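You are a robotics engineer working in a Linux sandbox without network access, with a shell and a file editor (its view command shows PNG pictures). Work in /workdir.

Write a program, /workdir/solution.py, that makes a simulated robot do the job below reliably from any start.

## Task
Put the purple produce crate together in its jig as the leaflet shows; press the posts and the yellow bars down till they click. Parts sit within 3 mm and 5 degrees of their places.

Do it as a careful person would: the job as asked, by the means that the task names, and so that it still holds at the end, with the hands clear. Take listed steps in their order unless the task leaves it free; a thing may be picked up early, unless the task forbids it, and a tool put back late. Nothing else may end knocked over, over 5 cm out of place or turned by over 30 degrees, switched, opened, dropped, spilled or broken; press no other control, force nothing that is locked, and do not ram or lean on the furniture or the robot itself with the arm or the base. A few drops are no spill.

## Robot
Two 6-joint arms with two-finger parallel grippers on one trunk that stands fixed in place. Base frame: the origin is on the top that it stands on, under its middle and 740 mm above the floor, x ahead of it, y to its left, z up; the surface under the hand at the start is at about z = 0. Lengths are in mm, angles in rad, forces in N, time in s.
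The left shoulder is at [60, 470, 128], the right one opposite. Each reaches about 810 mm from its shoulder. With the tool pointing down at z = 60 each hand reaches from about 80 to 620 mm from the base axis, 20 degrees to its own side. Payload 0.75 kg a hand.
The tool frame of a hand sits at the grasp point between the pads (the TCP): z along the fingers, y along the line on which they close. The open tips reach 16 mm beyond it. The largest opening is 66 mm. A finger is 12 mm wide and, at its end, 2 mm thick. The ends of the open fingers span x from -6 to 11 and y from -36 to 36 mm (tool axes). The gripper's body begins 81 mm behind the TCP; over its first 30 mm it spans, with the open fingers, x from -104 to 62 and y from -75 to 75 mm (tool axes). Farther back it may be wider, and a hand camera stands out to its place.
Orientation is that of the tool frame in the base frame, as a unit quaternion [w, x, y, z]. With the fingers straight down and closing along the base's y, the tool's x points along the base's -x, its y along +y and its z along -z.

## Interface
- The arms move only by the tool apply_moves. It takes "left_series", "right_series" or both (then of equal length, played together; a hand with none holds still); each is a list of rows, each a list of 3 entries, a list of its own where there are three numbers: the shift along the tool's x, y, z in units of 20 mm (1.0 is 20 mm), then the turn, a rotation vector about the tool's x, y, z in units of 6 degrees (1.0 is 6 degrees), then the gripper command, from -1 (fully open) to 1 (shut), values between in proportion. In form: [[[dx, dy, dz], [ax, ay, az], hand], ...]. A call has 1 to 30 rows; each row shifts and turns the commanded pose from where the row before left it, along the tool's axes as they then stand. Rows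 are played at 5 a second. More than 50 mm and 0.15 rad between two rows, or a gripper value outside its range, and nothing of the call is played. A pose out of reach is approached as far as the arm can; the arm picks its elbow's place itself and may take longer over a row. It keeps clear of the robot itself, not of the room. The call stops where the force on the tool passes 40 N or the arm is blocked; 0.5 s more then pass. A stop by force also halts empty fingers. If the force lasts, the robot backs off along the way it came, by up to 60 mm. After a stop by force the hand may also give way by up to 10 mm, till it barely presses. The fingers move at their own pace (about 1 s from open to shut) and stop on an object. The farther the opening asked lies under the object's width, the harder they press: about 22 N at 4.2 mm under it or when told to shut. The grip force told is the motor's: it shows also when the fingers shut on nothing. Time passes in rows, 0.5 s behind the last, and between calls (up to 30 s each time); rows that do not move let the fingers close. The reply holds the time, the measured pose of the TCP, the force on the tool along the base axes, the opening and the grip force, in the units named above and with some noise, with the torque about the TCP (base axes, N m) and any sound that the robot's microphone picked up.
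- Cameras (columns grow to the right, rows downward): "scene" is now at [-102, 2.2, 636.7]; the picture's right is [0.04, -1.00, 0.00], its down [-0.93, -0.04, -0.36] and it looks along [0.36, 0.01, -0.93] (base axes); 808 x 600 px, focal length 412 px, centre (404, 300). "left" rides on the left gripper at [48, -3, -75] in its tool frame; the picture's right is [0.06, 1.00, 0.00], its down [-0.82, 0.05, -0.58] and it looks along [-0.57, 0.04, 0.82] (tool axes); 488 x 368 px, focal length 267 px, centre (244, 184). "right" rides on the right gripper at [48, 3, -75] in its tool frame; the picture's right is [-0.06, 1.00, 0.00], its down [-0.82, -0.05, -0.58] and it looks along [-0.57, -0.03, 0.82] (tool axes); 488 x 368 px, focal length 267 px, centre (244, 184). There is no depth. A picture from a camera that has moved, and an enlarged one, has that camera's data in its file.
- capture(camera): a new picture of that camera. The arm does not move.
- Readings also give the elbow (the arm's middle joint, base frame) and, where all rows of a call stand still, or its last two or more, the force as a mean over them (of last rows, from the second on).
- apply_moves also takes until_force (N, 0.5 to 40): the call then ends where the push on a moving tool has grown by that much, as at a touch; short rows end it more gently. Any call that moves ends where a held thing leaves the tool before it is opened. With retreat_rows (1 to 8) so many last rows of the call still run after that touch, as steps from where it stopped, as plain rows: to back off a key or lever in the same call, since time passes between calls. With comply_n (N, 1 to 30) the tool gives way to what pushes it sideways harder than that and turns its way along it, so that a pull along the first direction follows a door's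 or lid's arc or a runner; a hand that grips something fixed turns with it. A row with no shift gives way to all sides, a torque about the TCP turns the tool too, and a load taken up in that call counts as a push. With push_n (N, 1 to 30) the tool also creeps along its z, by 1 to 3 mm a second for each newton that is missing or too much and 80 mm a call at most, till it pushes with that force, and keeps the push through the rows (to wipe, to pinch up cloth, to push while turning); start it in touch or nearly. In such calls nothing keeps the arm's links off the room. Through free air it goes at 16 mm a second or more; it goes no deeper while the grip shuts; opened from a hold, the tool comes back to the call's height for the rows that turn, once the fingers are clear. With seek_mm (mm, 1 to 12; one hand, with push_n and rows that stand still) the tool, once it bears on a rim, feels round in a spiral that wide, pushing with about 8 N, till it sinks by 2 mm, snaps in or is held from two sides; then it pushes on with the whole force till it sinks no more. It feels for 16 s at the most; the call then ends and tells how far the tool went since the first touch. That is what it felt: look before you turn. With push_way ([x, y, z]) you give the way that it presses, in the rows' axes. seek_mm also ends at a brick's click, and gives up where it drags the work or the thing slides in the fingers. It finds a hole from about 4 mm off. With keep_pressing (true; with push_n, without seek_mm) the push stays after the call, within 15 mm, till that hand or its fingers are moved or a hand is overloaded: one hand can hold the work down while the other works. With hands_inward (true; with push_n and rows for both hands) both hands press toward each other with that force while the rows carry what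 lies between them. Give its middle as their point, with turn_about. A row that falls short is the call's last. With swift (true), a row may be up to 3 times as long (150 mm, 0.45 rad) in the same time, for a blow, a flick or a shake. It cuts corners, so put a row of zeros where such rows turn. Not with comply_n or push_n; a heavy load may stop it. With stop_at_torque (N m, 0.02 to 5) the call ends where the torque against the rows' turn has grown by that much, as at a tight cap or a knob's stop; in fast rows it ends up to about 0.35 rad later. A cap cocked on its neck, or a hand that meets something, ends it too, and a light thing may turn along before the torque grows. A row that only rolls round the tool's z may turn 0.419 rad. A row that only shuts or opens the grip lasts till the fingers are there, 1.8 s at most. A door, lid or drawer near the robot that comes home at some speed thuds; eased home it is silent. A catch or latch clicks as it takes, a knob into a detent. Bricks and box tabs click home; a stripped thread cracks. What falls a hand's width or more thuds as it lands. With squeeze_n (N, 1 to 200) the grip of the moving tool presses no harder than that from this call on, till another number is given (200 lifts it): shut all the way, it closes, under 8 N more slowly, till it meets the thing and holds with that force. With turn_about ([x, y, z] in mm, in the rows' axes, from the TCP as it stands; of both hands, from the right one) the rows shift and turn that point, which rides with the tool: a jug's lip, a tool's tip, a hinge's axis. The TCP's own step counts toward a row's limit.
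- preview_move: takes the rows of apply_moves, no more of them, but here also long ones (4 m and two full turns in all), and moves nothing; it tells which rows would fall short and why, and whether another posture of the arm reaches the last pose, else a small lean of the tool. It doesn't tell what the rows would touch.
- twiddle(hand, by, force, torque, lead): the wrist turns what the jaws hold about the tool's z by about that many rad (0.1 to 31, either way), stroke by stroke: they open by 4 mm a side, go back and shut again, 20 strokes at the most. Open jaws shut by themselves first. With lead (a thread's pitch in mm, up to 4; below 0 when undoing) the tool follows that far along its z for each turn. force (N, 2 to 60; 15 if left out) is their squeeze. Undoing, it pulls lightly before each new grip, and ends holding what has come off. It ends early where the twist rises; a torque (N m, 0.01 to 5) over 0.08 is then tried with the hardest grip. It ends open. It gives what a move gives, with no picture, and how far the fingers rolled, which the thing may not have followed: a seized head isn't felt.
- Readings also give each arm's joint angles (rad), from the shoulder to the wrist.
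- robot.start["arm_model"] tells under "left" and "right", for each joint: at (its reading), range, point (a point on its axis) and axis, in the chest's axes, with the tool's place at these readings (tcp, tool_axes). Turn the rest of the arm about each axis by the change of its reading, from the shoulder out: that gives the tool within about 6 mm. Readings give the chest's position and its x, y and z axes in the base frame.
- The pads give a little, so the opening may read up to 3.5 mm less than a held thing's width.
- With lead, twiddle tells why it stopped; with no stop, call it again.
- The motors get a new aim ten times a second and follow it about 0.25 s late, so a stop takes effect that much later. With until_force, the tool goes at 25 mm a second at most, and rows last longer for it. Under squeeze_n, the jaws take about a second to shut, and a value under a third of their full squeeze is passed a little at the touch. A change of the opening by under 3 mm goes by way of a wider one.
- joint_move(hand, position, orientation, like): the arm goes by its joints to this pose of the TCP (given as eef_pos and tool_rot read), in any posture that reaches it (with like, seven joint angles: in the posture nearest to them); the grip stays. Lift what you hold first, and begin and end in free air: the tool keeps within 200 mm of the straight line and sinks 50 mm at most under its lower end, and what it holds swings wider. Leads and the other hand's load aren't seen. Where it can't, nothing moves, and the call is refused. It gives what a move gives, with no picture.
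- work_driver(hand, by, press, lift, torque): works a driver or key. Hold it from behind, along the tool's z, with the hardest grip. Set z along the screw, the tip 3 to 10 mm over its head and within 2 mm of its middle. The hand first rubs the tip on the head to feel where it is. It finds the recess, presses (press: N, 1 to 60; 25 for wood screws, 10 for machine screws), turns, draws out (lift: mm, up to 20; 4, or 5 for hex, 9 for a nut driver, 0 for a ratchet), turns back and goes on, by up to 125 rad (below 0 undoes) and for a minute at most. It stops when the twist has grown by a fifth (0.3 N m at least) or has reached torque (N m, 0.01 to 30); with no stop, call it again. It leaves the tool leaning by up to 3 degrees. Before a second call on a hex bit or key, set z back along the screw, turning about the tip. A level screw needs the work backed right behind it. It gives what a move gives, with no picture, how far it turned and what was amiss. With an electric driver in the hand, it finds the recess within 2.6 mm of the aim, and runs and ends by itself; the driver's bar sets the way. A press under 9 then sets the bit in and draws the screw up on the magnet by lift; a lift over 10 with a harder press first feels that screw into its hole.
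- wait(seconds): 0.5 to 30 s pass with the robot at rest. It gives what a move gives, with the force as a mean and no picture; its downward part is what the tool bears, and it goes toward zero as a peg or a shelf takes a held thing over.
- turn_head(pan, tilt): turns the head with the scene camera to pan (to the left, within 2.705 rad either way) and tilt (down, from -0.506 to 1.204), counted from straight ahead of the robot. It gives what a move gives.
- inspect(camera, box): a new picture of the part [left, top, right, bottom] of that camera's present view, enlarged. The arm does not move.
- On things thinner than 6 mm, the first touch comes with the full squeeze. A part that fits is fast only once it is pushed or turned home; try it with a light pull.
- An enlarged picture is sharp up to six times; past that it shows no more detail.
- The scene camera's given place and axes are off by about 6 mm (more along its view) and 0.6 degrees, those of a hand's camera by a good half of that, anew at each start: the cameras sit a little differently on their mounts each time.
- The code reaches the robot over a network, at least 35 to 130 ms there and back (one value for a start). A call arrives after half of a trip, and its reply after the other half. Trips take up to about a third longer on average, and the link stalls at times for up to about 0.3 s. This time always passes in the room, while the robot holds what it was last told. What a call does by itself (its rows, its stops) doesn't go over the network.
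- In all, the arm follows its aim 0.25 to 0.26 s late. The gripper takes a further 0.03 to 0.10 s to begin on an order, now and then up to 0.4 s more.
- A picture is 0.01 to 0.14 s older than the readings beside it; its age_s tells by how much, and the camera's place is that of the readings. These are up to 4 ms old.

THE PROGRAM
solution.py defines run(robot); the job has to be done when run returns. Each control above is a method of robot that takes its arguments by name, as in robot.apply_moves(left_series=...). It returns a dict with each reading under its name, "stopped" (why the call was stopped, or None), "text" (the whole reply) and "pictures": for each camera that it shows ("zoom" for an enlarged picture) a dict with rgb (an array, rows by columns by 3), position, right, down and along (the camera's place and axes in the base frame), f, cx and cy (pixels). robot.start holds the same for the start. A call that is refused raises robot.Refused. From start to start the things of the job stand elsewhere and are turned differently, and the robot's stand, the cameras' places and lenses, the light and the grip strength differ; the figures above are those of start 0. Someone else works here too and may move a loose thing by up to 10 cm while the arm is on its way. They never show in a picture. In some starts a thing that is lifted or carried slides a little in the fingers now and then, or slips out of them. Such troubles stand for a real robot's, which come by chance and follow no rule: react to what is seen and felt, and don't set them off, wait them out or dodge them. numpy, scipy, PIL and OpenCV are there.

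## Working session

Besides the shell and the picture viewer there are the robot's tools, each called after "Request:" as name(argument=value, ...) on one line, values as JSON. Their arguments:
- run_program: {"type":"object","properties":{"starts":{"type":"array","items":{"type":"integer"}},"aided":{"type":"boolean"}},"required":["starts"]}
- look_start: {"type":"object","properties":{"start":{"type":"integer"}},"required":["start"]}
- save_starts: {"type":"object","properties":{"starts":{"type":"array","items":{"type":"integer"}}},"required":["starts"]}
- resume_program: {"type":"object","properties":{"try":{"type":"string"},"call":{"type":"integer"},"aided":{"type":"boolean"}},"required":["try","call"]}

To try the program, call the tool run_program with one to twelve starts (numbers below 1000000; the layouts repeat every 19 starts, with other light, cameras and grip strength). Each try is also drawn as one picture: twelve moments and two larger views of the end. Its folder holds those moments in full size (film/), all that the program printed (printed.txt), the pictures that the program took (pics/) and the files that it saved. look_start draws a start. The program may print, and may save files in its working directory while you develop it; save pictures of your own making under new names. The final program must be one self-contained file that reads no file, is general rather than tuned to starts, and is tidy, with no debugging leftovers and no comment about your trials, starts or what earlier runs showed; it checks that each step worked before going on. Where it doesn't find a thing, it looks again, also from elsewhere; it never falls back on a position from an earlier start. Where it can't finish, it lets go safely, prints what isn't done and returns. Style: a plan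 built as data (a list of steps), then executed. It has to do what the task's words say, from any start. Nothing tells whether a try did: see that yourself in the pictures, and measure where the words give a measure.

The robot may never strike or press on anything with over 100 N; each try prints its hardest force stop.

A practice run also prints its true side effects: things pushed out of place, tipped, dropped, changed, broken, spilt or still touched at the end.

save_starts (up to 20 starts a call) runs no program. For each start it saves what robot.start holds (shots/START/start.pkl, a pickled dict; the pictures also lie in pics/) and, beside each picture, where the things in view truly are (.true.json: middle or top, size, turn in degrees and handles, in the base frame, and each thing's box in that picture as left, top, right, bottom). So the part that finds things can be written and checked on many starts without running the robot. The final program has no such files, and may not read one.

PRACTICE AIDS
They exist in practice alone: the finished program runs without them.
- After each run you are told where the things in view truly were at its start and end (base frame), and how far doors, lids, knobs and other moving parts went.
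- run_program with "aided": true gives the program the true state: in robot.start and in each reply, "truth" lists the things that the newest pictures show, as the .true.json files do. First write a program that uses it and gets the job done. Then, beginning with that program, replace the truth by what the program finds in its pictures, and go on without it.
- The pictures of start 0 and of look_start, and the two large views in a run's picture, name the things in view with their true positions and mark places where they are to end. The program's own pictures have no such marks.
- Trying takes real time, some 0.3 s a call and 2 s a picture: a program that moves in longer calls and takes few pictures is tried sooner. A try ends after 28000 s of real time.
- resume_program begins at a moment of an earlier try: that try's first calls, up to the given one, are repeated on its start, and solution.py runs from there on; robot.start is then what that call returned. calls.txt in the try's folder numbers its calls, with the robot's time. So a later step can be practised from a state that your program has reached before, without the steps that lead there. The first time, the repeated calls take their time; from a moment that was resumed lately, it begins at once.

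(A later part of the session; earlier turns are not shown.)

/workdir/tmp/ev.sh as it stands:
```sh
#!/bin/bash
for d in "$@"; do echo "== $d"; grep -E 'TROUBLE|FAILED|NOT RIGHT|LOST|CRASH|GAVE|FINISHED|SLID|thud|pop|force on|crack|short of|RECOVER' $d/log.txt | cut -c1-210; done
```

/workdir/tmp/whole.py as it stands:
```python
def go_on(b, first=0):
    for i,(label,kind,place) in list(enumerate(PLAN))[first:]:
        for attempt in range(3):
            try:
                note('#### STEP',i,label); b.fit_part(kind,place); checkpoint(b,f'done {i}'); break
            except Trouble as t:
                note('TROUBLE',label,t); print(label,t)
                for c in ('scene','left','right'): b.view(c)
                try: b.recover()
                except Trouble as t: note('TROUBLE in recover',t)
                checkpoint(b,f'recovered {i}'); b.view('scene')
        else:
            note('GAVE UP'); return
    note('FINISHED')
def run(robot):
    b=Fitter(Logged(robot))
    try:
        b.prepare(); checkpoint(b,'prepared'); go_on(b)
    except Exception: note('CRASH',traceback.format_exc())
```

```bash
cd /workdir; tmp/ev.sh runs/018* | cut -c1-160; grep -B6 -m1 TROUBLE runs/018_start52/log.txt | cut -c1-170; grep -hE ' measure|gripped|taken' runs/018_start45/log.txt | tail -32 | cut -c1-125;  ls runs/018_start45/show | tail -75 | tr '\n' ' '
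```

```text
== runs/018_start41
[472 847s] FINISHED
== runs/018_start45
[270 481s] SLID long wall 2 0.15 0.88 [ 19.43  -0.31  -2.85  -0.13 -14.02   0.03]
[479 850s] FINISHED
== runs/018_start52
[56 100s] SLID post 4 0.6 0.75 [-1.28 -1.39 -0.01 -1.17  0.59 -0.01]
[136 251s] SLID post 1 0.59 0.71 [-0.09  0.63 -3.87  0.29  0.12  0.24]
[194 354s] SLID post 2 0.66 0.74 [ 0.94 -0.5  -3.2  -0.34 -0.55 -0.81]
[195 359s] TROUBLE the near right post post 2 slipped
[200 361s] LOST post 2 0.0
[207 374s] TROUBLE the near right post no post is to be seen
[213 376s] TROUBLE the near right post no post is to be seen
[219 379s] GAVE UP
[190 348s] == checkpoint in hand
[191 354s]    go [ 4.72 -3.22  5.95]
[194 354s] find_hand left [0.8, 0.8, 0.8] [ 0.03 -0.19  0.01 -0.05 -0.05  0.03]
[194 354s] SLID post 2 0.66 0.74 [ 0.94 -0.5  -3.2  -0.34 -0.55 -0.81]
[194 354s] measure post 2 [0.66, 0.74, 0.76, 0.82] hold [ 0.65 -0.38 -3.42 -0.22 -0.32 -0.86] tool [-0.68  0.68 -1.04 -0.14  0.03  0.14]
[195 359s]    go [ 3.21 -0.67  0.93]
[195 359s] TROUBLE the near right post post 2 slipped
[231 414s] measure long wall 1 [0.71, 0.76, 0.71, 0.77] hold [ 0.16 -0.45 -0.55 -0.57 -0.12 -0.21] tool [ 0.22 -0.95 -0.21 -0
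[235 417s] measure long wall 1 [0.81, 0.83, 0.81, 0.83] hold [ 0.45 -0.4  -0.52 -0.13 -0.15  0.18] tool [ 0.01  0.43 -0.07 -0
[240 424s] measure long wall 1 [0.86, 0.86, 0.86, 0.83] hold [-0.28 -0.21  0.06 -0.    0.03 -0.01] tool [ 0.01  0.26 -0.07  0
[247 433s] measure long wall 1 [0.85, 0.86, 0.85, 0.85] hold [-0.35 -0.14 -0.08 -0.11  0.11  0.14] tool [-0.05  0.1   0.03  0
[264 471s] gripped long wall 2 6.4 miss [-0.46 -0.09  1.18 -0.11  0.06  0.48]
[270 481s] measure long wall 2 [0.15, 0.88, 0.9, 0.79] hold [ 19.13  -0.27  -2.84  -0.09 -14.08  -0.08] tool [-0.33  0.47 -0.
[274 484s] measure long wall 2 [0.87, 0.87, 0.87, 0.79] hold [-0.74 -0.04 -0.32 -0.04  0.02 -0.03] tool [-0.02 -0.16  0.09  0
[278 488s] measure long wall 2 [0.86, 0.86, 0.86, 0.79] hold [ 0.21 -0.11 -0.04 -0.05 -0.21 -0.07] tool [-0.23  0.17 -0.18  0
[285 497s] measure long wall 2 [0.88, 0.88, 0.88, 0.78] hold [ 0.02 -0.    0.22  0.05 -0.09  0.01] tool [-0.27  0.18  0.4  -0
[302 535s] gripped short wall 2 5.9 miss [ 0.94  0.33  1.43  0.15  0.21 -0.17]
[308 542s] measure short wall 2 [0.85, 0.85, 0.85, 0.79] hold [-0.31  0.23  0.38  0.22 -0.24  0.64] tool [ 0.39  0.44 -0.29 -
[312 545s] measure short wall 2 [0.83, 0.83, 0.83, 0.8] hold [-0.12  0.15 -0.13  0.13  0.24 -0.01] tool [ 0.05 -0.11  0.39  0
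[317 551s] measure short wall 2 [0.82, 0.82, 0.82, 0.8] hold [-0.55 -0.02  0.54 -0.01  0.21  0.05] tool [ 0.31 -0.02  0.27  0
[324 560s] measure short wall 2 [0.83, 0.83, 0.83, 0.81] hold [-0.14  0.11  0.15  0.07  0.   -0.06] tool [-0.17 -0.2  -0.07  
[341 598s] gripped short wall 1 8.7 miss [ 0.79 -0.12  0.27 -0.05  0.24 -0.09]
[348 611s] measure short wall 1 [0.67, 0.66, 0.67, 0.83] hold [ 0.31 -0.26 -0.13 -0.03 -0.32  0.09] tool [-0.08  0.03  0.47 -
[354 626s] measure short wall 1 [0.7, 0.7, 0.7, 0.65] hold [ 0.08  0.12 -0.21  0.09 -0.17 -0.11] tool [-0.21  0.06  0.2   0.0
[358 629s] measure short wall 1 [0.71, 0.71, 0.71, 0.68] hold [-0.02  0.07 -0.15  0.06 -0.04  0.06] tool [-0.07 -0.21  0.07  
[360 636s] taken 6.0 [-0.46  0.31  1.13 -0.15 -0.05  0.24]
[368 654s] measure short wall 1 [0.87, 0.87, 0.87, 0.8] hold [-0.2  -0.13  0.48 -0.63  0.23 -0.22] tool [-0.18 -0.6  -0.08 -0
[372 658s] measure short wall 1 [0.85, 0.85, 0.85, 0.8] hold [-0.14 -0.13 -0.08 -0.05  0.03  0.01] tool [-0.04 -0.12  0.2  -0
[376 662s] measure short wall 1 [0.82, 0.82, 0.82, 0.82] hold [-0.13 -0.01  0.62 -0.03  0.01  0.03] tool [-0.06  0.05  0.08  
[383 672s] measure short wall 1 [0.85, 0.85, 0.85, 0.81] hold [-0.1   0.01  0.09  0.02 -0.01 -0.13] tool [0.24 0.33 0.16 0.02
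[401 715s] gripped bar 1 26.6 miss [ 0.85  0.16  0.18  0.03  0.13 -0.19]
[406 724s] measure bar 1 [0.66, 0.68, 0.66, 0.84] hold [-0.58 -0.02 -0.38  0.52 -0.69 -0.04] tool [-1.05 -0.85  0.54  0.01 -0
[410 727s] measure bar 1 [0.72, 0.72, 0.72, 0.85] hold [ 0.39 -0.06 -0.04  0.12  0.12  0.09] tool [ 0.04 -0.3   0.35 -0.05  0
[424 753s] gripped bar 1 26.8 miss [-0.64 -0.54 -0.35  0.35  0.04  0.  ]
[430 763s] measure bar 1 [0.69, 0.69, 0.69, 0.78] hold [-0.27 -0.02  0.19  0.35 -0.27 -0.06] tool [ 0.72 -0.27  0.18 -0.17  0
[434 766s] measure bar 1 [0.76, 0.76, 0.76, 0.81] hold [ 0.52 -0.01 -0.38  0.32 -0.09  0.05] tool [ 0.17 -0.03  0.78  0.01  0
[457 813s] gripped bar 2 26.7 miss [-0.39  0.7   0.13  0.2   0.05  0.12]
[464 823s] measure bar 2 [0.7, 0.69, 0.7, 0.77] hold [ 0.06 -0.02 -0.94  0.29 -0.18  0.19] tool [-0.16 -0.19  0.51  0.29 -0.0
[468 826s] measure bar 2 [0.8, 0.8, 0.8, 0.71] hold [ 0.2  -0.08 -0.15 -0.32  0.02  0.02] tool [ 0.47 -0.16  0.51 -0.03  0.19
0274_ok0.jpg 0274_ok1.jpg 0274_ok2.jpg 0278_ok0.jpg 0278_ok1.jpg 0278_ok2.jpg 0285_ok0.jpg 0285_ok1.jpg 0285_ok2.jpg 0291_inspect0.jpg 0297_ok0.jpg 0300_ok0.jpg 0308_ok0.jpg 0308_ok1.jpg 0308_ok2.jpg 0312_ok0.jpg 0312_ok1.jpg 0312_ok2.jpg 0317_ok0.jpg 0317_ok1.jpg 0317_ok2.jpg 0324_ok0.jpg 0324_ok1.jpg 0324_ok2.jpg 0330_inspect0.jpg 0336_ok0.jpg 0339_ok0.jpg 0348_ok0.jpg 0348_ok1.jpg 0348_ok2.jpg 0354_ok0.jpg 0354_ok1.jpg 0354_ok2.jpg 0358_ok0.jpg 0358_ok1.jpg 0358_ok2.jpg 0368_ok0.jpg 0368_ok1.jpg 0368_ok2.jpg 0372_ok0.jpg 0372_ok1.jpg 0372_ok2.jpg 0376_ok0.jpg 0376_ok1.jpg 0376_ok2.jpg 0383_ok0.jpg 0383_ok1.jpg 0383_ok2.jpg 0389_inspect0.jpg 0395_ok0.jpg 0398_ok0.jpg 0406_ok0.jpg 0406_ok1.jpg 0406_ok2.jpg 0410_ok0.jpg 0410_ok1.jpg 0410_ok2.jpg 0420_ok0.jpg 0423_ok0.jpg 0430_ok0.jpg 0430_ok1.jpg 0430_ok2.jpg 0434_ok0.jpg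 0434_ok1.jpg 0434_ok2.jpg 0445_inspect0.jpg 0450_ok0.jpg 0453_ok0.jpg 0464_ok0.jpg 0464_ok1.jpg 0464_ok2.jpg 0468_ok0.jpg 0468_ok1.jpg 0468_ok2.jpg 0479_inspect0.jpg 
```

```bash
cd /workdir; ls; wc -l src/*.py tmp/whole.py; cat build.sh; ls runs
```

```text
build.sh
lib.py
pics
runs
shots
solution.py
src
start0
tmp
   76 src/a_geom.py
  171 src/b_shapes.py
  311 src/c_fit.py
  325 src/d_arm.py
   70 src/dev.py
  249 src/e_eyes.py
  240 src/f_skills.py
  211 src/g_fit.py
   70 src/harness.py
   19 tmp/whole.py
 1742 total
#!/bin/bash
cd /workdir; cat src/[a-z]_*.py src/harness.py > lib.py
if [ -n "$1" ]; then cat lib.py "$@" > solution.py; fi
002_start0
003_start0
004_start0
004_start4
005_start0
006_start0
007_start0
008_start0
009_start0
009_start18
010_start0
011_start0
012_start0
013_start0
014_start1
014_start11
014_start16
014_start19
015_start20
015_start26
015_start28
015_start29
015_start35
015_start37
016_start40
016_start41
016_start43
016_start44
016_start45
016_start46
016_start47
016_start48
016_start50
016_start51
016_start52
016_start56
017_start41
017_start45
017_start52
018_start41
018_start45
018_start52
```

```bash
cd /workdir; cat src/a_geom.py src/b_shapes.py
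```

```text
"""Puts the produce crate together: four posts, four walls, two stacking bars.

Lengths are in mm and poses are 4 x 4 matrices.  The arms are soft and their
readings are off by degrees, so every part is measured in the pictures by
fitting its edges, and the hand is steered until the part is over its place.
"""
from collections import namedtuple
from functools import cache

import cv2
import numpy as np
from scipy.spatial.transform import Rotation

DEG = np.pi / 180


# ---------------------------------------------------------------- poses

def rot(vector):
    return cv2.Rodrigues(np.asarray(vector, float))[0]


def rotvec(matrix):
    return Rotation.from_matrix(matrix[:3, :3]).as_rotvec()


def pose(position=(0, 0, 0), axes=None):
    out = np.eye(4)
    out[:3, 3] = position
    if axes is not None:
        out[:3, :3] = axes
    return out


def shift(x=0.0, y=0.0, z=0.0):
    return pose((x, y, z))


def turn(x=0.0, y=0.0, z=0.0):
    return pose(axes=rot((x, y, z)))


def inv(a):
    return pose(-a[:3, :3].T @ a[:3, 3], a[:3, :3].T)


def carry(a, points):
    return np.asarray(points, float) @ a[:3, :3].T + a[:3, 3]


def nudge(a, step):
    """The pose after a shift and a turn along its own axes."""
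    return a @ pose(step[:3], rot(step[3:]))


def offset(a, b):
    """The shift and turn, along a's axes, that lead from a to b."""
    d = inv(a) @ b
    return np.r_[d[:3, 3], rotvec(d)]


def yaw_of(a):
    return np.arctan2(a[1, 0] - a[0, 1], a[0, 0] + a[1, 1])


def lean_of(a):
    return np.arccos(np.clip(a[2, 2], -1, 1))


def wrap(angle, period=2 * np.pi):
    return (angle + period / 2) % period - period / 2


np.set_printoptions(precision=2, suppress=True, linewidth=170)  # DEV
def six(a): return np.r_[a[:3, 3], rotvec(a) / DEG]  # DEV


# ---------------------------------------------------------------- shapes of the parts

NONE = (0.0, 0.0, 0.0)
X, Y, Z = np.eye(3)

FLOOR_TOP = 24.0
SOCKET_X, SOCKET_Y, SOCKET_DEPTH = 75.0, 115.0, 14.0
POST_SHOULDER, POST_HEIGHT = 108.0, 122.0
WALL_HEIGHT = 94.0
BAR_THICKNESS = 12.0


def edge(start, end, dark=NONE, facing=NONE, also=NONE, bulge=NONE):
    """A straight edge.  `dark` points to its darker side, if that is known.  It
    counts only for an eye on the side `facing` (and `also`).  A rounded edge is
    given by its axis and by `bulge`, its radius pointing outward."""
    return start, end, dark, facing, also, bulge


def outline(start, end, one, other, radius=0.0):
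    """The edge between two faces with these normals, when only one of them is seen."""
    one, other = np.array(one, float), np.array(other, float)
    inset, bulge = radius * (one + other), radius * (one + other) / np.sqrt(2)
    return [edge(start - inset, end - inset, NONE, s * one, -s * other, bulge) for s in (1, -1)]


def box_outline(low, high, radius=0.0):
    middle, half, edges = (np.array(low) + high) / 2, (np.array(high) - low) / 2, []
    for way, one, other in ((X, Y, Z), (Y, Z, X), (Z, X, Y)):
        for a, b in ((1, 1), (1, -1), (-1, 1), (-1, -1)):
            centre, run = middle + half * (a * one + b * other), way * (half - radius)
            edges += outline(centre - run, centre + run, a * one, b * other, radius)
    return edges


def sides(x, y, half_x, half_y, z):
    """The sides of a level rectangle: from, to and the way inward."""
    corners = np.array([(x + a * half_x, y + b * half_y, z) for a, b in ((1, 1), (-1, 1), (-1, -1), (1, -1))], float)
    return [(corners[i - 1], corners[i], np.cross(Z, np.sign(corners[i] - corners[i - 1]))) for i in range(4)]


class Shape:
    """Edges to look for, and boxes that hide what lies behind them."""

    def __init__(self, edges=(), boxes=(), halo=1.0):
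        self.edges = np.array(edges, float).reshape(-1, 6, 3)
        self.boxes = np.array(boxes, float).reshape(-1, 2, 3)
        self.halo = halo

    def corners(self):
        low, high = self.boxes[:, 0].min(0), self.boxes[:, 1].max(0)
        return np.array([(x, y, z) for x in (low[0], high[0]) for y in (low[1], high[1]) for z in (low[2], high[2])])

    def skin(self, pitch):
        """Points all over the boxes."""
        points = []
        for low, high in self.boxes:
            grid = np.stack(np.meshgrid(*[np.linspace(a, b, int((b - a) / pitch) + 2) for a, b in zip(low, high)]), -1).reshape(-1, 3)
            points.append(grid[np.any((grid == low) | (grid == high), 1)])
        return np.vstack(points)

    def distance(self, points):
        """How near the nearest of the points comes; below zero if it is inside."""
        beyond = np.maximum(self.boxes[:, 0] - points[:, None], points[:, None] - self.boxes[:, 1])
        return (np.linalg.norm(np.maximum(beyond, 0), axis=2) + np.minimum(beyond.max(2), 0)).min()

    def edge_points(self, eye, pitch):
        """Points along the edges, with each edge's direction and darker side."""
        edges = self.edges[np.all(np.einsum("nkj,nj->nk", self.edges[:, 3:5], eye - self.edges[:, 0]) >= 0, 1)]
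        run = edges[:, 1] - edges[:, 0]
        length = np.linalg.norm(run, axis=1)
        out = np.cross(run, eye - edges[:, 0])
        out *= (np.sign(np.sum(out * edges[:, 5], 1)) * np.linalg.norm(edges[:, 5], axis=1)
                / (np.linalg.norm(out, axis=1) + 1e-9))[:, None]
        counts = np.maximum(np.round(length / pitch).astype(int), 1)
        index = np.repeat(np.arange(len(counts)), counts)
        share = (np.arange(len(index)) - np.repeat(np.cumsum(counts) - counts, counts) + 1) / (counts[index] + 1)
        return (edges[:, 0] + out)[index] + run[index] * share[:, None], (run / length[:, None])[index], edges[index, 2]


def floor_shape():
    """Origin in the middle of the top face, the long side along y."""
    edges = [edge(a, b, inward, inward) for a, b, inward in sides(0, 0, 95, 135, 0)]
    for x in (SOCKET_X, -SOCKET_X):
        for y in (SOCKET_Y, -SOCKET_Y):
            edges += [edge(a, b, inward) for a, b, inward in sides(x, y, 12.5, 12.5, 0)]
    for x in (-40, 0, 40):
        for y in np.linspace(-80, 80, 7):
            for a, b, inward in sides(x, y, 12, 3, 0)[1::2] + sides(x, y, 14.8, 1, 0)[::2]:
                edges += [edge(a, b, inward, inward), edge(a, b, NONE, -inward)]
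    return Shape(edges, [((-95, -135, -20), (95, 135, 0))])


def post_shape():
    """Origin under the foot.  Four ribs leave a groove in each face; a pin stands on top."""
    top, flare, groove, mouth = POST_SHOULDER, 103.0, 2.4, 4.4
    edges, boxes = [], [((-12, -12, 0), (12, 12, 14)), ((-6, -6, 0), (6, 6, top)), ((-4.5, -4.5, top), (4.5, 4.5, 121))]
    for quarter in range(4):
        axes = np.round(rot((0, 0, quarter * np.pi / 2)))
        face = [edge((12, 12, 15), (12, 12, top)), edge((12, -2, 14), (12, 2, 14), Z, X)]
        face += outline(np.array((12, -10.5, 0)), np.array((12, 10.5, 0)), X, -Z, 1.0)
        face += outline(np.array((12, 12, 1.5)), np.array((12, 12, 13)), X, Y, 1.0)
        for s in (1, -1):
            face += [edge((12, s * groove, 15), (12, s * groove, flare), -s * Y, X),
                     edge((12, s * groove, flare), (12, s * mouth, top), -s * Y, X),
                     edge((12, s * mouth, top), (12, s * 12, top)), edge((12, s * mouth, top), (6, s * mouth, top), NONE, Z)]
        edges += list(np.array(face, float) @ axes.T)
        for box in (((groove, groove, 0), (12, 12, flare)), ((mouth, mouth, flare), (12, 12, top))):
            boxes.append(np.sort(np.array(box) @ axes.T, 0))
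    return Shape(edges, boxes)


def wall_shape(half, columns):
    """Origin under the middle of the lower edge, the length along x.  A rail runs along the top."""
    plate, rail = ((-half, -2, 0), (half, 2, WALL_HEIGHT)), ((10 - half, -5, 76), (half - 10, 5, WALL_HEIGHT))
    edges = [e for e in box_outline(*plate) if min(e[0][2], e[1][2]) < WALL_HEIGHT or abs(e[1][0] - e[0][0]) < 1]
    edges += [e for e in box_outline(*rail, 1.0) if e[0][2] > 90 or abs(e[1][2] - e[0][2]) > 1]
    for s in (1, -1):
        for end in (1, -1):
            edges += outline(np.array((end * (half - 9), 2 * s, WALL_HEIGHT)), np.array((end * half, 2 * s, WALL_HEIGHT)), Z, s * Y)
        for x in np.linspace(17 - half, half - 17, columns):
            for z in (24.0, 53.0):
                for way, run, far in ((X, 7.5 * Z, 2.75), (-X, 7.5 * Z, 2.75), (Z, 0.7 * X, 10.35), (-Z, 0.7 * X, 10.35)):
                    centre = np.array((x, 2 * s, z)) + way * far
                    edges += [edge(centre - run, centre + run, NONE, s * Y - 0.25 * way, way),
                              edge(centre - run, centre + run, NONE, s * Y + 0.25 * way, -way - 0.4 * s * Y)]
    return Shape(edges, [plate, rail])


def bar_shape():
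    """Origin under the middle, the length along x, a hole near each end and a rib on top."""
    plate, rib = ((-89, -14, 0), (89, 14, BAR_THICKNESS)), ((-45, -7, BAR_THICKNESS), (45, 7, 20))
    edges = box_outline(*plate) + [edge(a, b, NONE, -inward - 0.25 * Z, Z) for a, b, inward in sides(0, 0, 89, 14, BAR_THICKNESS)]
    edges += [e for e in box_outline(*rib, 1.0) if min(e[0][2], e[1][2]) > 18]
    for x in (SOCKET_X, -SOCKET_X):
        rim = [(x + 5.95 * np.cos(a), 5.95 * np.sin(a), BAR_THICKNESS) for a in np.arange(17) * np.pi / 8]
        edges += [edge(a, b, NONE, Z) for a, b in zip(rim, rim[1:])]
    return Shape(edges, [plate, rib])


def fingers_shape(opening):
    """The fingers in the tool's frame, which has the middle of the fingertips at z = 16."""
    half, edges, boxes = opening / 2, [], []
    for s in (1, -1):
        edges += [edge((4.85, s * half, 16), (-4.85, s * half, 16), s * Y),
                  edge((-4.85, s * half, 16), (-18.5, s * (half + 3.85), -20), s * Y),
                  edge((4.85, s * (half + 2.46), 16), (11.33, s * (half + 12.33), -12), -s * Y)]
        for low, high, wide, thick in ((6, 16, 7, 6), (-6, 6, 10, 10), (-18, -6, 14, 14), (-28, -18, 17, 17), (-40, -28, 19, 22), (-81, -40, 26, 32)):
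            boxes.append(np.sort([(-wide, s * half, low), (wide, s * (half + thick), high)], 0))
    return Shape(edges, boxes, halo=1.5)


def hand_shape(opening):
    """The fingers with the gripper's body and its camera."""
    body = [((-110, -30, -150), (0, 30, -81)), ((-32, -78, -125), (28, 78, -81)), ((-40, -40, -250), (40, 40, -125)),
            ((53, -16, -100), (66, 16, -68)), ((25, -16, -125), (66, 16, -84))]
    return Shape(boxes=[*body, *fingers_shape(opening).boxes], halo=1.5)


@cache
def hand_skin(opening):
    return hand_shape(opening).skin(9)


FLOOR = floor_shape()
SHAPES = {"post": post_shape(), "long wall": wall_shape(108.5, 10), "short wall": wall_shape(68.5, 6), "bar": bar_shape()}
BLOCK = Shape(boxes=[((-50, -50, 0), (50, 50, 20))])
STAND = Shape(boxes=[((-60, -86, 0), (60, 86, 30))])
FOREARM = Shape(boxes=[((-45, -45, -50), (45, 45, 340))])
```

```bash
cd /workdir; cat src/c_fit.py
```

```text
# ---------------------------------------------------------------- pictures

class View:
    """A picture with its lens; `told` is the camera's pose as the robot reads it."""

    def __init__(self, picture):
        self.rgb = np.asarray(picture["rgb"])
        self.f = float(picture["f"])
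        self.centre = np.array([picture["cx"], picture["cy"]], float) - 0.5
        axes = np.column_stack([picture["right"], picture["down"], picture["along"]])
        self.told = pose(picture["position"], Rotation.from_matrix(axes).as_matrix())
        self.size = np.array(self.rgb.shape[1::-1])
        self.tone = cv2.GaussianBlur(np.sqrt(self.rgb.astype(np.float32) + 8) * 16, (0, 0), 0.7)

    def pixels(self, points):
        """Pixels of points that are given in the camera's frame."""
        return points[..., :2] / np.maximum(points[..., 2:], 1.0) * self.f + self.centre

    def rays(self, pixels):
        flat = (np.asarray(pixels, float) - self.centre) / self.f
        return np.concatenate([flat, np.ones_like(flat[..., :1])], -1)

    def on_level(self, camera, pixels, z):
        """Where the rays of these pixels meet the level z."""
        way = self.rays(pixels) @ camera[:3, :3].T
        return camera[:3, 3] + way * ((z - camera[2, 3]) / way[..., 2:])

    def inside(self, pixels, margin=0):
        return np.all((pixels >= margin) & (pixels <= self.size - 1 - margin), -1)


def sample(image, pixels):
    flat = pixels.reshape(len(pixels), -1, 2).astype(np.float32)
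    values = cv2.remap(image, flat, None, cv2.INTER_LINEAR, borderMode=cv2.BORDER_REPLICATE)
    return values.reshape(pixels.shape[:-1] + image.shape[2:])


def blocked(eye, points, boxes, grow=0.0):
    """Which points lie behind one of the boxes (rows of low and high corner)."""
    way = points - eye
    way = np.where(np.abs(way) < 1e-9, 1e-9, way)[:, None]
    a = (boxes[:, 0] - grow - eye) / way
    b = (boxes[:, 1] + grow - eye) / way
    enter, leave = np.minimum(a, b).max(2), np.maximum(a, b).min(2)
    return np.any((enter < leave) & (enter < 1) & (leave > 0), 1)


class Sight:
    """One shape in one picture.  `camera` and `body` name poses; `cover` lists
    (shape, pose name) of what may stand in front of it."""

    def __init__(self, view, camera, shape, body, cover=(), weight=1.0, solid=True):
        self.view, self.camera, self.shape, self.body = view, camera, shape, body
        self.cover, self.weight, self.solid = cover, weight, solid

    def choose(self, poses):
        """Picks the points of the shape's edges that the camera can see."""
        seen = inv(poses[self.camera]) @ poses[self.body]
        eye = inv(seen)[:3, 3]
        scale = self.view.f / max(np.linalg.norm(eye), 60.0)
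        points, ways, darks = self.shape.edge_points(eye, np.clip(11 / scale, 1.5, 8.0))
        local = carry(seen, points)
        keep = self.view.inside(self.view.pixels(local), 5) & (local[:, 2] > 15)
        keep &= np.linalg.norm(np.cross(ways, points - eye), axis=1) > 0.2 * np.linalg.norm(points - eye, axis=1)
        if self.solid:
            keep &= ~blocked(eye, points, self.shape.boxes, -0.45)
        for shape, name in self.cover:
            into = inv(poses[name]) @ poses[self.body]
            keep &= ~blocked(carry(into, eye), carry(into, points), shape.boxes, shape.halo)
        self.points, self.ways, self.darks = points[keep], ways[keep], darks[keep]
        self.runs = np.eye(3)[np.abs(self.ways).argmax(1)]  # the axis along which each point's edge runs

    def project(self, poses):
        seen = inv(poses[self.camera]) @ poses[self.body]
        local = carry(seen, self.points)
        at = self.view.pixels(local)
        along = self.view.pixels(carry(seen, self.points + 0.1 * self.ways)) - at
        along /= np.linalg.norm(along, axis=1, keepdims=True) + 1e-12
        return seen, local, at, along, along[:, ::-1] * [1, -1]

    def search(self, poses, reach):
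        """Finds the steps in tone across each edge point, within `reach` pixels."""
        self.choose(poses)
        if not len(self.points):
            return
        seen, _, at, along, across = self.project(poses)
        darker = np.sum((self.view.pixels(carry(seen, self.points + 0.1 * self.darks)) - at) * across, 1)
        steps = np.arange(-int(reach) - 3, int(reach) + 4)
        grid = (at[:, None, None] + across[:, None, None] * steps[:, None, None]
                + along[:, None, None] * np.array([-3.0, -1.5, 0, 1.5, 3.0])[:, None])
        profile = sample(self.view.tone, grid).mean(2)
        slope = (profile[:, 2:] - profile[:, :-2]) / 2
        grey = slope @ np.array([0.3, 0.5, 0.2], np.float32)
        strength = np.sqrt(grey ** 2 + 0.5 * ((slope - grey[..., None]) ** 2).mean(2))
        strength *= darker[:, None] * grey <= 0
        left, mid, right = strength[:, :-2], strength[:, 1:-1], strength[:, 2:]
        near = cv2.dilate(strength.astype(np.float32), np.ones((1, 7), np.uint8))[:, 1:-1]
        peak = (mid > left) & (mid >= right) & (mid > 0.45 * near)
        where = steps[2:-2] + 0.5 * (left - right) / np.minimum(left - 2 * mid + right, -1e-6) * peak
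        self.trust = peak * np.clip((mid - 0.7) / 3.0, 0, 1)
        self.found = where + np.sum(at * across, 1)[:, None]
        self.across = across

    def misses(self, poses, width):
        """How far each point lies from its edge in pixels, and what that is worth."""
        seen, local, at, _, _ = self.project(poses)
        gaps = self.found - np.sum(at * self.across, 1)[:, None]
        worth = self.trust / (1 + (gaps / width) ** 2) ** 2
        best = worth.argmax(1)
        index = np.arange(len(best))
        return seen, local, gaps[index, best], worth[index, best]

    def equations(self, poses, width):
        seen, local, gap, worth = self.misses(poses, width)
        depth = local[:, 2:]
        pull = np.column_stack([self.across, -np.sum(self.across * local[:, :2], 1) / depth[:, 0]]) * self.view.f / depth
        own = pull @ seen[:3, :3]
        slopes = {self.camera: -np.hstack([pull, np.cross(local, pull)]),
                  self.body: np.hstack([own, np.cross(self.points, own)])}
        return slopes, gap, worth * self.weight / (2 * max(width, 1.0)) ** 2

    def tally(self, poses):
        """For the edges along each axis: how many points the picture bears out, and how many are in view."""
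        self.search(poses, 4)
        worth = self.misses(poses, 1.5)[3] if len(self.points) else np.zeros(0)
        return np.array([worth @ self.runs, self.runs.sum(0)])

    def match(self, poses):
        return matches([self], poses)[self.body]


def fair_shares(counts):
    """Weights by which a few short edges across count as much as many long ones along."""
    return np.minimum(counts, 30) / np.maximum(counts, 1)


def matches(sights, poses, fair=True):
    """For each thing, the share of its visible edges that the pictures bear out."""
    sums, shares = {}, {}
    for sight in sights:
        sums[sight.body] = sums.get(sight.body, 0) + sight.tally(poses)
    for name, (good, counts) in sums.items():
        weights = fair_shares(counts) if fair else np.ones(3)
        shares[name] = good @ weights / max(counts @ weights, 10)
    return shares


def spread(mm, degrees):
    """Inverse variances of a pose that is known to within so much."""
    sigma = np.r_[np.broadcast_to(mm, 3), np.broadcast_to(degrees, 3) * DEG]
    return np.diag(1 / sigma ** 2)


RIGID = spread(0.01, 0.001)


def adjoint(a):
    axes, p = a[:3, :3], a[:3, 3]
    cross = np.array([[0, -p[2], p[1]], [p[2], 0, -p[0]], [-p[1], p[0], 0]])
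    return np.block([[axes, cross @ axes], [np.zeros((3, 3)), axes]])


def fit(poses, free, sights, ties=(), reaches=(12, 6, 3)):
    """Moves the free poses until the shapes' edges lie on those of the pictures.

    A tie (a, b, expected, weights) says that pose b, seen from pose a (None for
    the base), is about `expected`.  Returns the poses and their covariance."""
    poses = dict(poses)
    slot = {name: slice(6 * i, 6 * i + 6) for i, name in enumerate(free)}
    count = 6 * len(free)
    for reach in reaches:
        for sight in sights:
            sight.search(poses, reach)
        for width in (0.7, 0.5, 0.35, 0.3):
            normal, pull = np.eye(count) * 1e-6, np.zeros(count)
            for sight in sights:
                if len(sight.points):
                    slopes, gap, worth = sight.equations(poses, max(width * reach, 0.8))
                    rows = np.zeros((len(gap), count))
                    for name in slopes.keys() & slot.keys():
                        rows[:, slot[name]] = slopes[name]
                    normal += rows.T @ (rows * worth[:, None])
                    pull += rows.T @ (gap * worth)
            for a, b, expected, weights in ties:
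                now = poses[b] if a is None else inv(poses[a]) @ poses[b]
                rows = np.zeros((6, count))
                if b in slot:
                    rows[:, slot[b]] = np.eye(6)
                if a in slot:
                    rows[:, slot[a]] = -adjoint(inv(now))
                normal += rows.T @ weights @ rows
                pull += rows.T @ weights @ offset(now, expected)
            step = np.linalg.solve(normal, pull)
            for name in free:
                poses[name] = nudge(poses[name], step[slot[name]])
    return poses, np.linalg.inv(normal)


def edge_maps(view, blur):
    """For each of eight directions, how near each pixel is to an edge across it."""
    dx, dy = (cv2.Sobel(view.tone, cv2.CV_32F, a, 1 - a, scale=0.125) for a in (1, 0))
    maps = []
    for angle in np.arange(8) * np.pi / 8:
        c, s = np.float32(np.cos(angle)), np.float32(np.sin(angle))
        across, along = np.abs(dx * c + dy * s).max(2), np.abs(dy * c - dx * s).max(2)
        edge = np.clip((across - 1.5 * along - 0.7) / 4, 0, 1)
        wide = cv2.dilate(edge, np.ones((int(blur) | 1,) * 2, np.uint8))
        maps.append(cv2.GaussianBlur(wide, (0, 0), blur / 2) - 0.6 * cv2.GaussianBlur(wide, (0, 0), 3 * blur))
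    return np.array(maps)


def hunt(sights, poses, name, trials, blur=3.0, keep=4):
    """The best few of many trial values of one pose, judged by the edges."""
    trials = np.array(trials)
    scores = np.zeros(len(trials))
    for sight in sights:
        sight.choose(poses)
        if not len(sight.points):
            continue
        maps = edge_maps(sight.view, blur)
        thin = np.concatenate([index[::1 + len(index) // 100] for index in map(np.flatnonzero, sight.runs.T)])
        points, ways, shares = sight.points[thin], sight.ways[thin], sight.runs[thin] @ fair_shares(sight.runs[thin].sum(0))
        if name == sight.camera:
            seen = np.linalg.inv(trials) @ poses[sight.body]
        else:
            seen = inv(poses[sight.camera]) @ trials
        for part in np.array_split(np.arange(len(trials)), 1 + len(trials) // 1000):
            axes = seen[part, :3, :3].transpose(0, 2, 1)
            local = points @ axes + seen[part, None, :3, 3]
            at = sight.view.pixels(local)
            along = sight.view.pixels(local + 0.1 * ways @ axes) - at
            bins = np.round(np.arctan2(along[..., 0], -along[..., 1]) * 8 / np.pi).astype(int) % 8
            x, y = np.clip(np.round(at), 0, sight.view.size - 1).astype(int).transpose(2, 0, 1)
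            scores[part] += (maps[bins, y, x] * sight.view.inside(at)) @ shares
    best = []
    for index in np.argsort(-scores)[:300]:
        if all(np.linalg.norm(offset(b, trials[index]) * [1, 1, 1, 200, 200, 200]) > 7 for b in best):
            best.append(trials[index])
            if len(best) == keep:
                break
    return best


def around(centre, *spans):
    """Poses on a grid about a pose; each span is (axis 0 to 5, half width, step)."""
    grids = np.meshgrid(*[np.arange(-round(w / s), round(w / s) + 1) * s for _, w, s in spans])
    steps = np.zeros((grids[0].size, 6))
    for (axis, _, _), grid in zip(spans, grids):
        steps[:, axis] = grid.ravel()
    moves = np.tile(np.eye(4), (len(steps), 1, 1))
    moves[:, :3, :3] = Rotation.from_rotvec(steps[:, 3:]).as_matrix()
    moves[:, :3, 3] = steps[:, :3]
    return centre @ moves


def colour_mask(view, colour):
    hue, saturation, value = cv2.split(cv2.cvtColor(cv2.GaussianBlur(view.rgb, (0, 0), 1.0), cv2.COLOR_RGB2HSV))
    return {"purple": (hue > 122) & (hue < 150) & (saturation > 70) & (value > 20),
            "yellow": (hue > 18) & (hue < 34) & (saturation > 130) & (value > 70),
            "wood": (hue > 6) & (hue < 20) & (saturation > 85) & (value > 40),
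            "black": (saturation < 110) & (value < 85)}[colour].astype(np.uint8)


def blobs(view, camera, colour, z, least, gap=5):
    """The patches of a colour, as points on the level z; the largest first.
    Those within `gap` pixels of each other count as one."""
    mask = cv2.morphologyEx(colour_mask(view, colour), cv2.MORPH_OPEN, np.ones((2, 2), np.uint8))
    count, labels = cv2.connectedComponents(cv2.dilate(mask, np.ones((gap, gap), np.uint8)))
    labels *= mask
    found = []
    for label in range(1, count):
        points = view.on_level(camera, np.argwhere(labels == label)[:, ::-1], z)
        area = np.sum((np.linalg.norm(points - camera[:3, 3], axis=1) / view.f) ** 2)
        if area > least and np.abs(points[:, :2].mean(0) - (200, 0)).max() < 600:
            found.append((area, points))
    return [points for _, points in sorted(found, key=lambda item: -item[0])]


def coloured(view, camera, trials, points, colour):
    """For each trial pose, the share of these points of the thing that show the colour."""
    mask = cv2.GaussianBlur(colour_mask(view, colour).astype(np.float32), (0, 0), 1.5)
    seen = (inv(camera) @ trials).astype(np.float32)
    shares = []
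    for part in np.array_split(seen, 1 + len(seen) // 4000):
        at = view.pixels(np.float32(points) @ part[:, :3, :3].transpose(0, 2, 1) + part[:, None, :3, 3])
        shares.append((sample(mask, at) * view.inside(at)).mean(1))
    return np.concatenate(shares)


def joined(sights, poses, name):
    """One shape, in the frame of the pose `name`, of all the edge points that these sights see."""
    edges = []
    for sight in sights:
        sight.choose(poses)
        into = inv(poses[name]) @ poses[sight.body]
        edges += [edge(*carry(into, (p - 0.2 * w, p + 0.2 * w))) for p, w in zip(sight.points, sight.ways)]
    return Shape(edges)


def distinct(trials, landmarks, count):
    """The first few trials whose landmarks, in any order, differ by some millimetres."""
    kept = []
    for trial in trials:
        marks = landmarks(trial)
        if all(np.linalg.norm(marks[:, None] - old, axis=2).min(1).max() > 8 for _, old in kept):
            kept.append((trial, marks))
            if len(kept) == count:
                break
    return [trial for trial, _ in kept]
```

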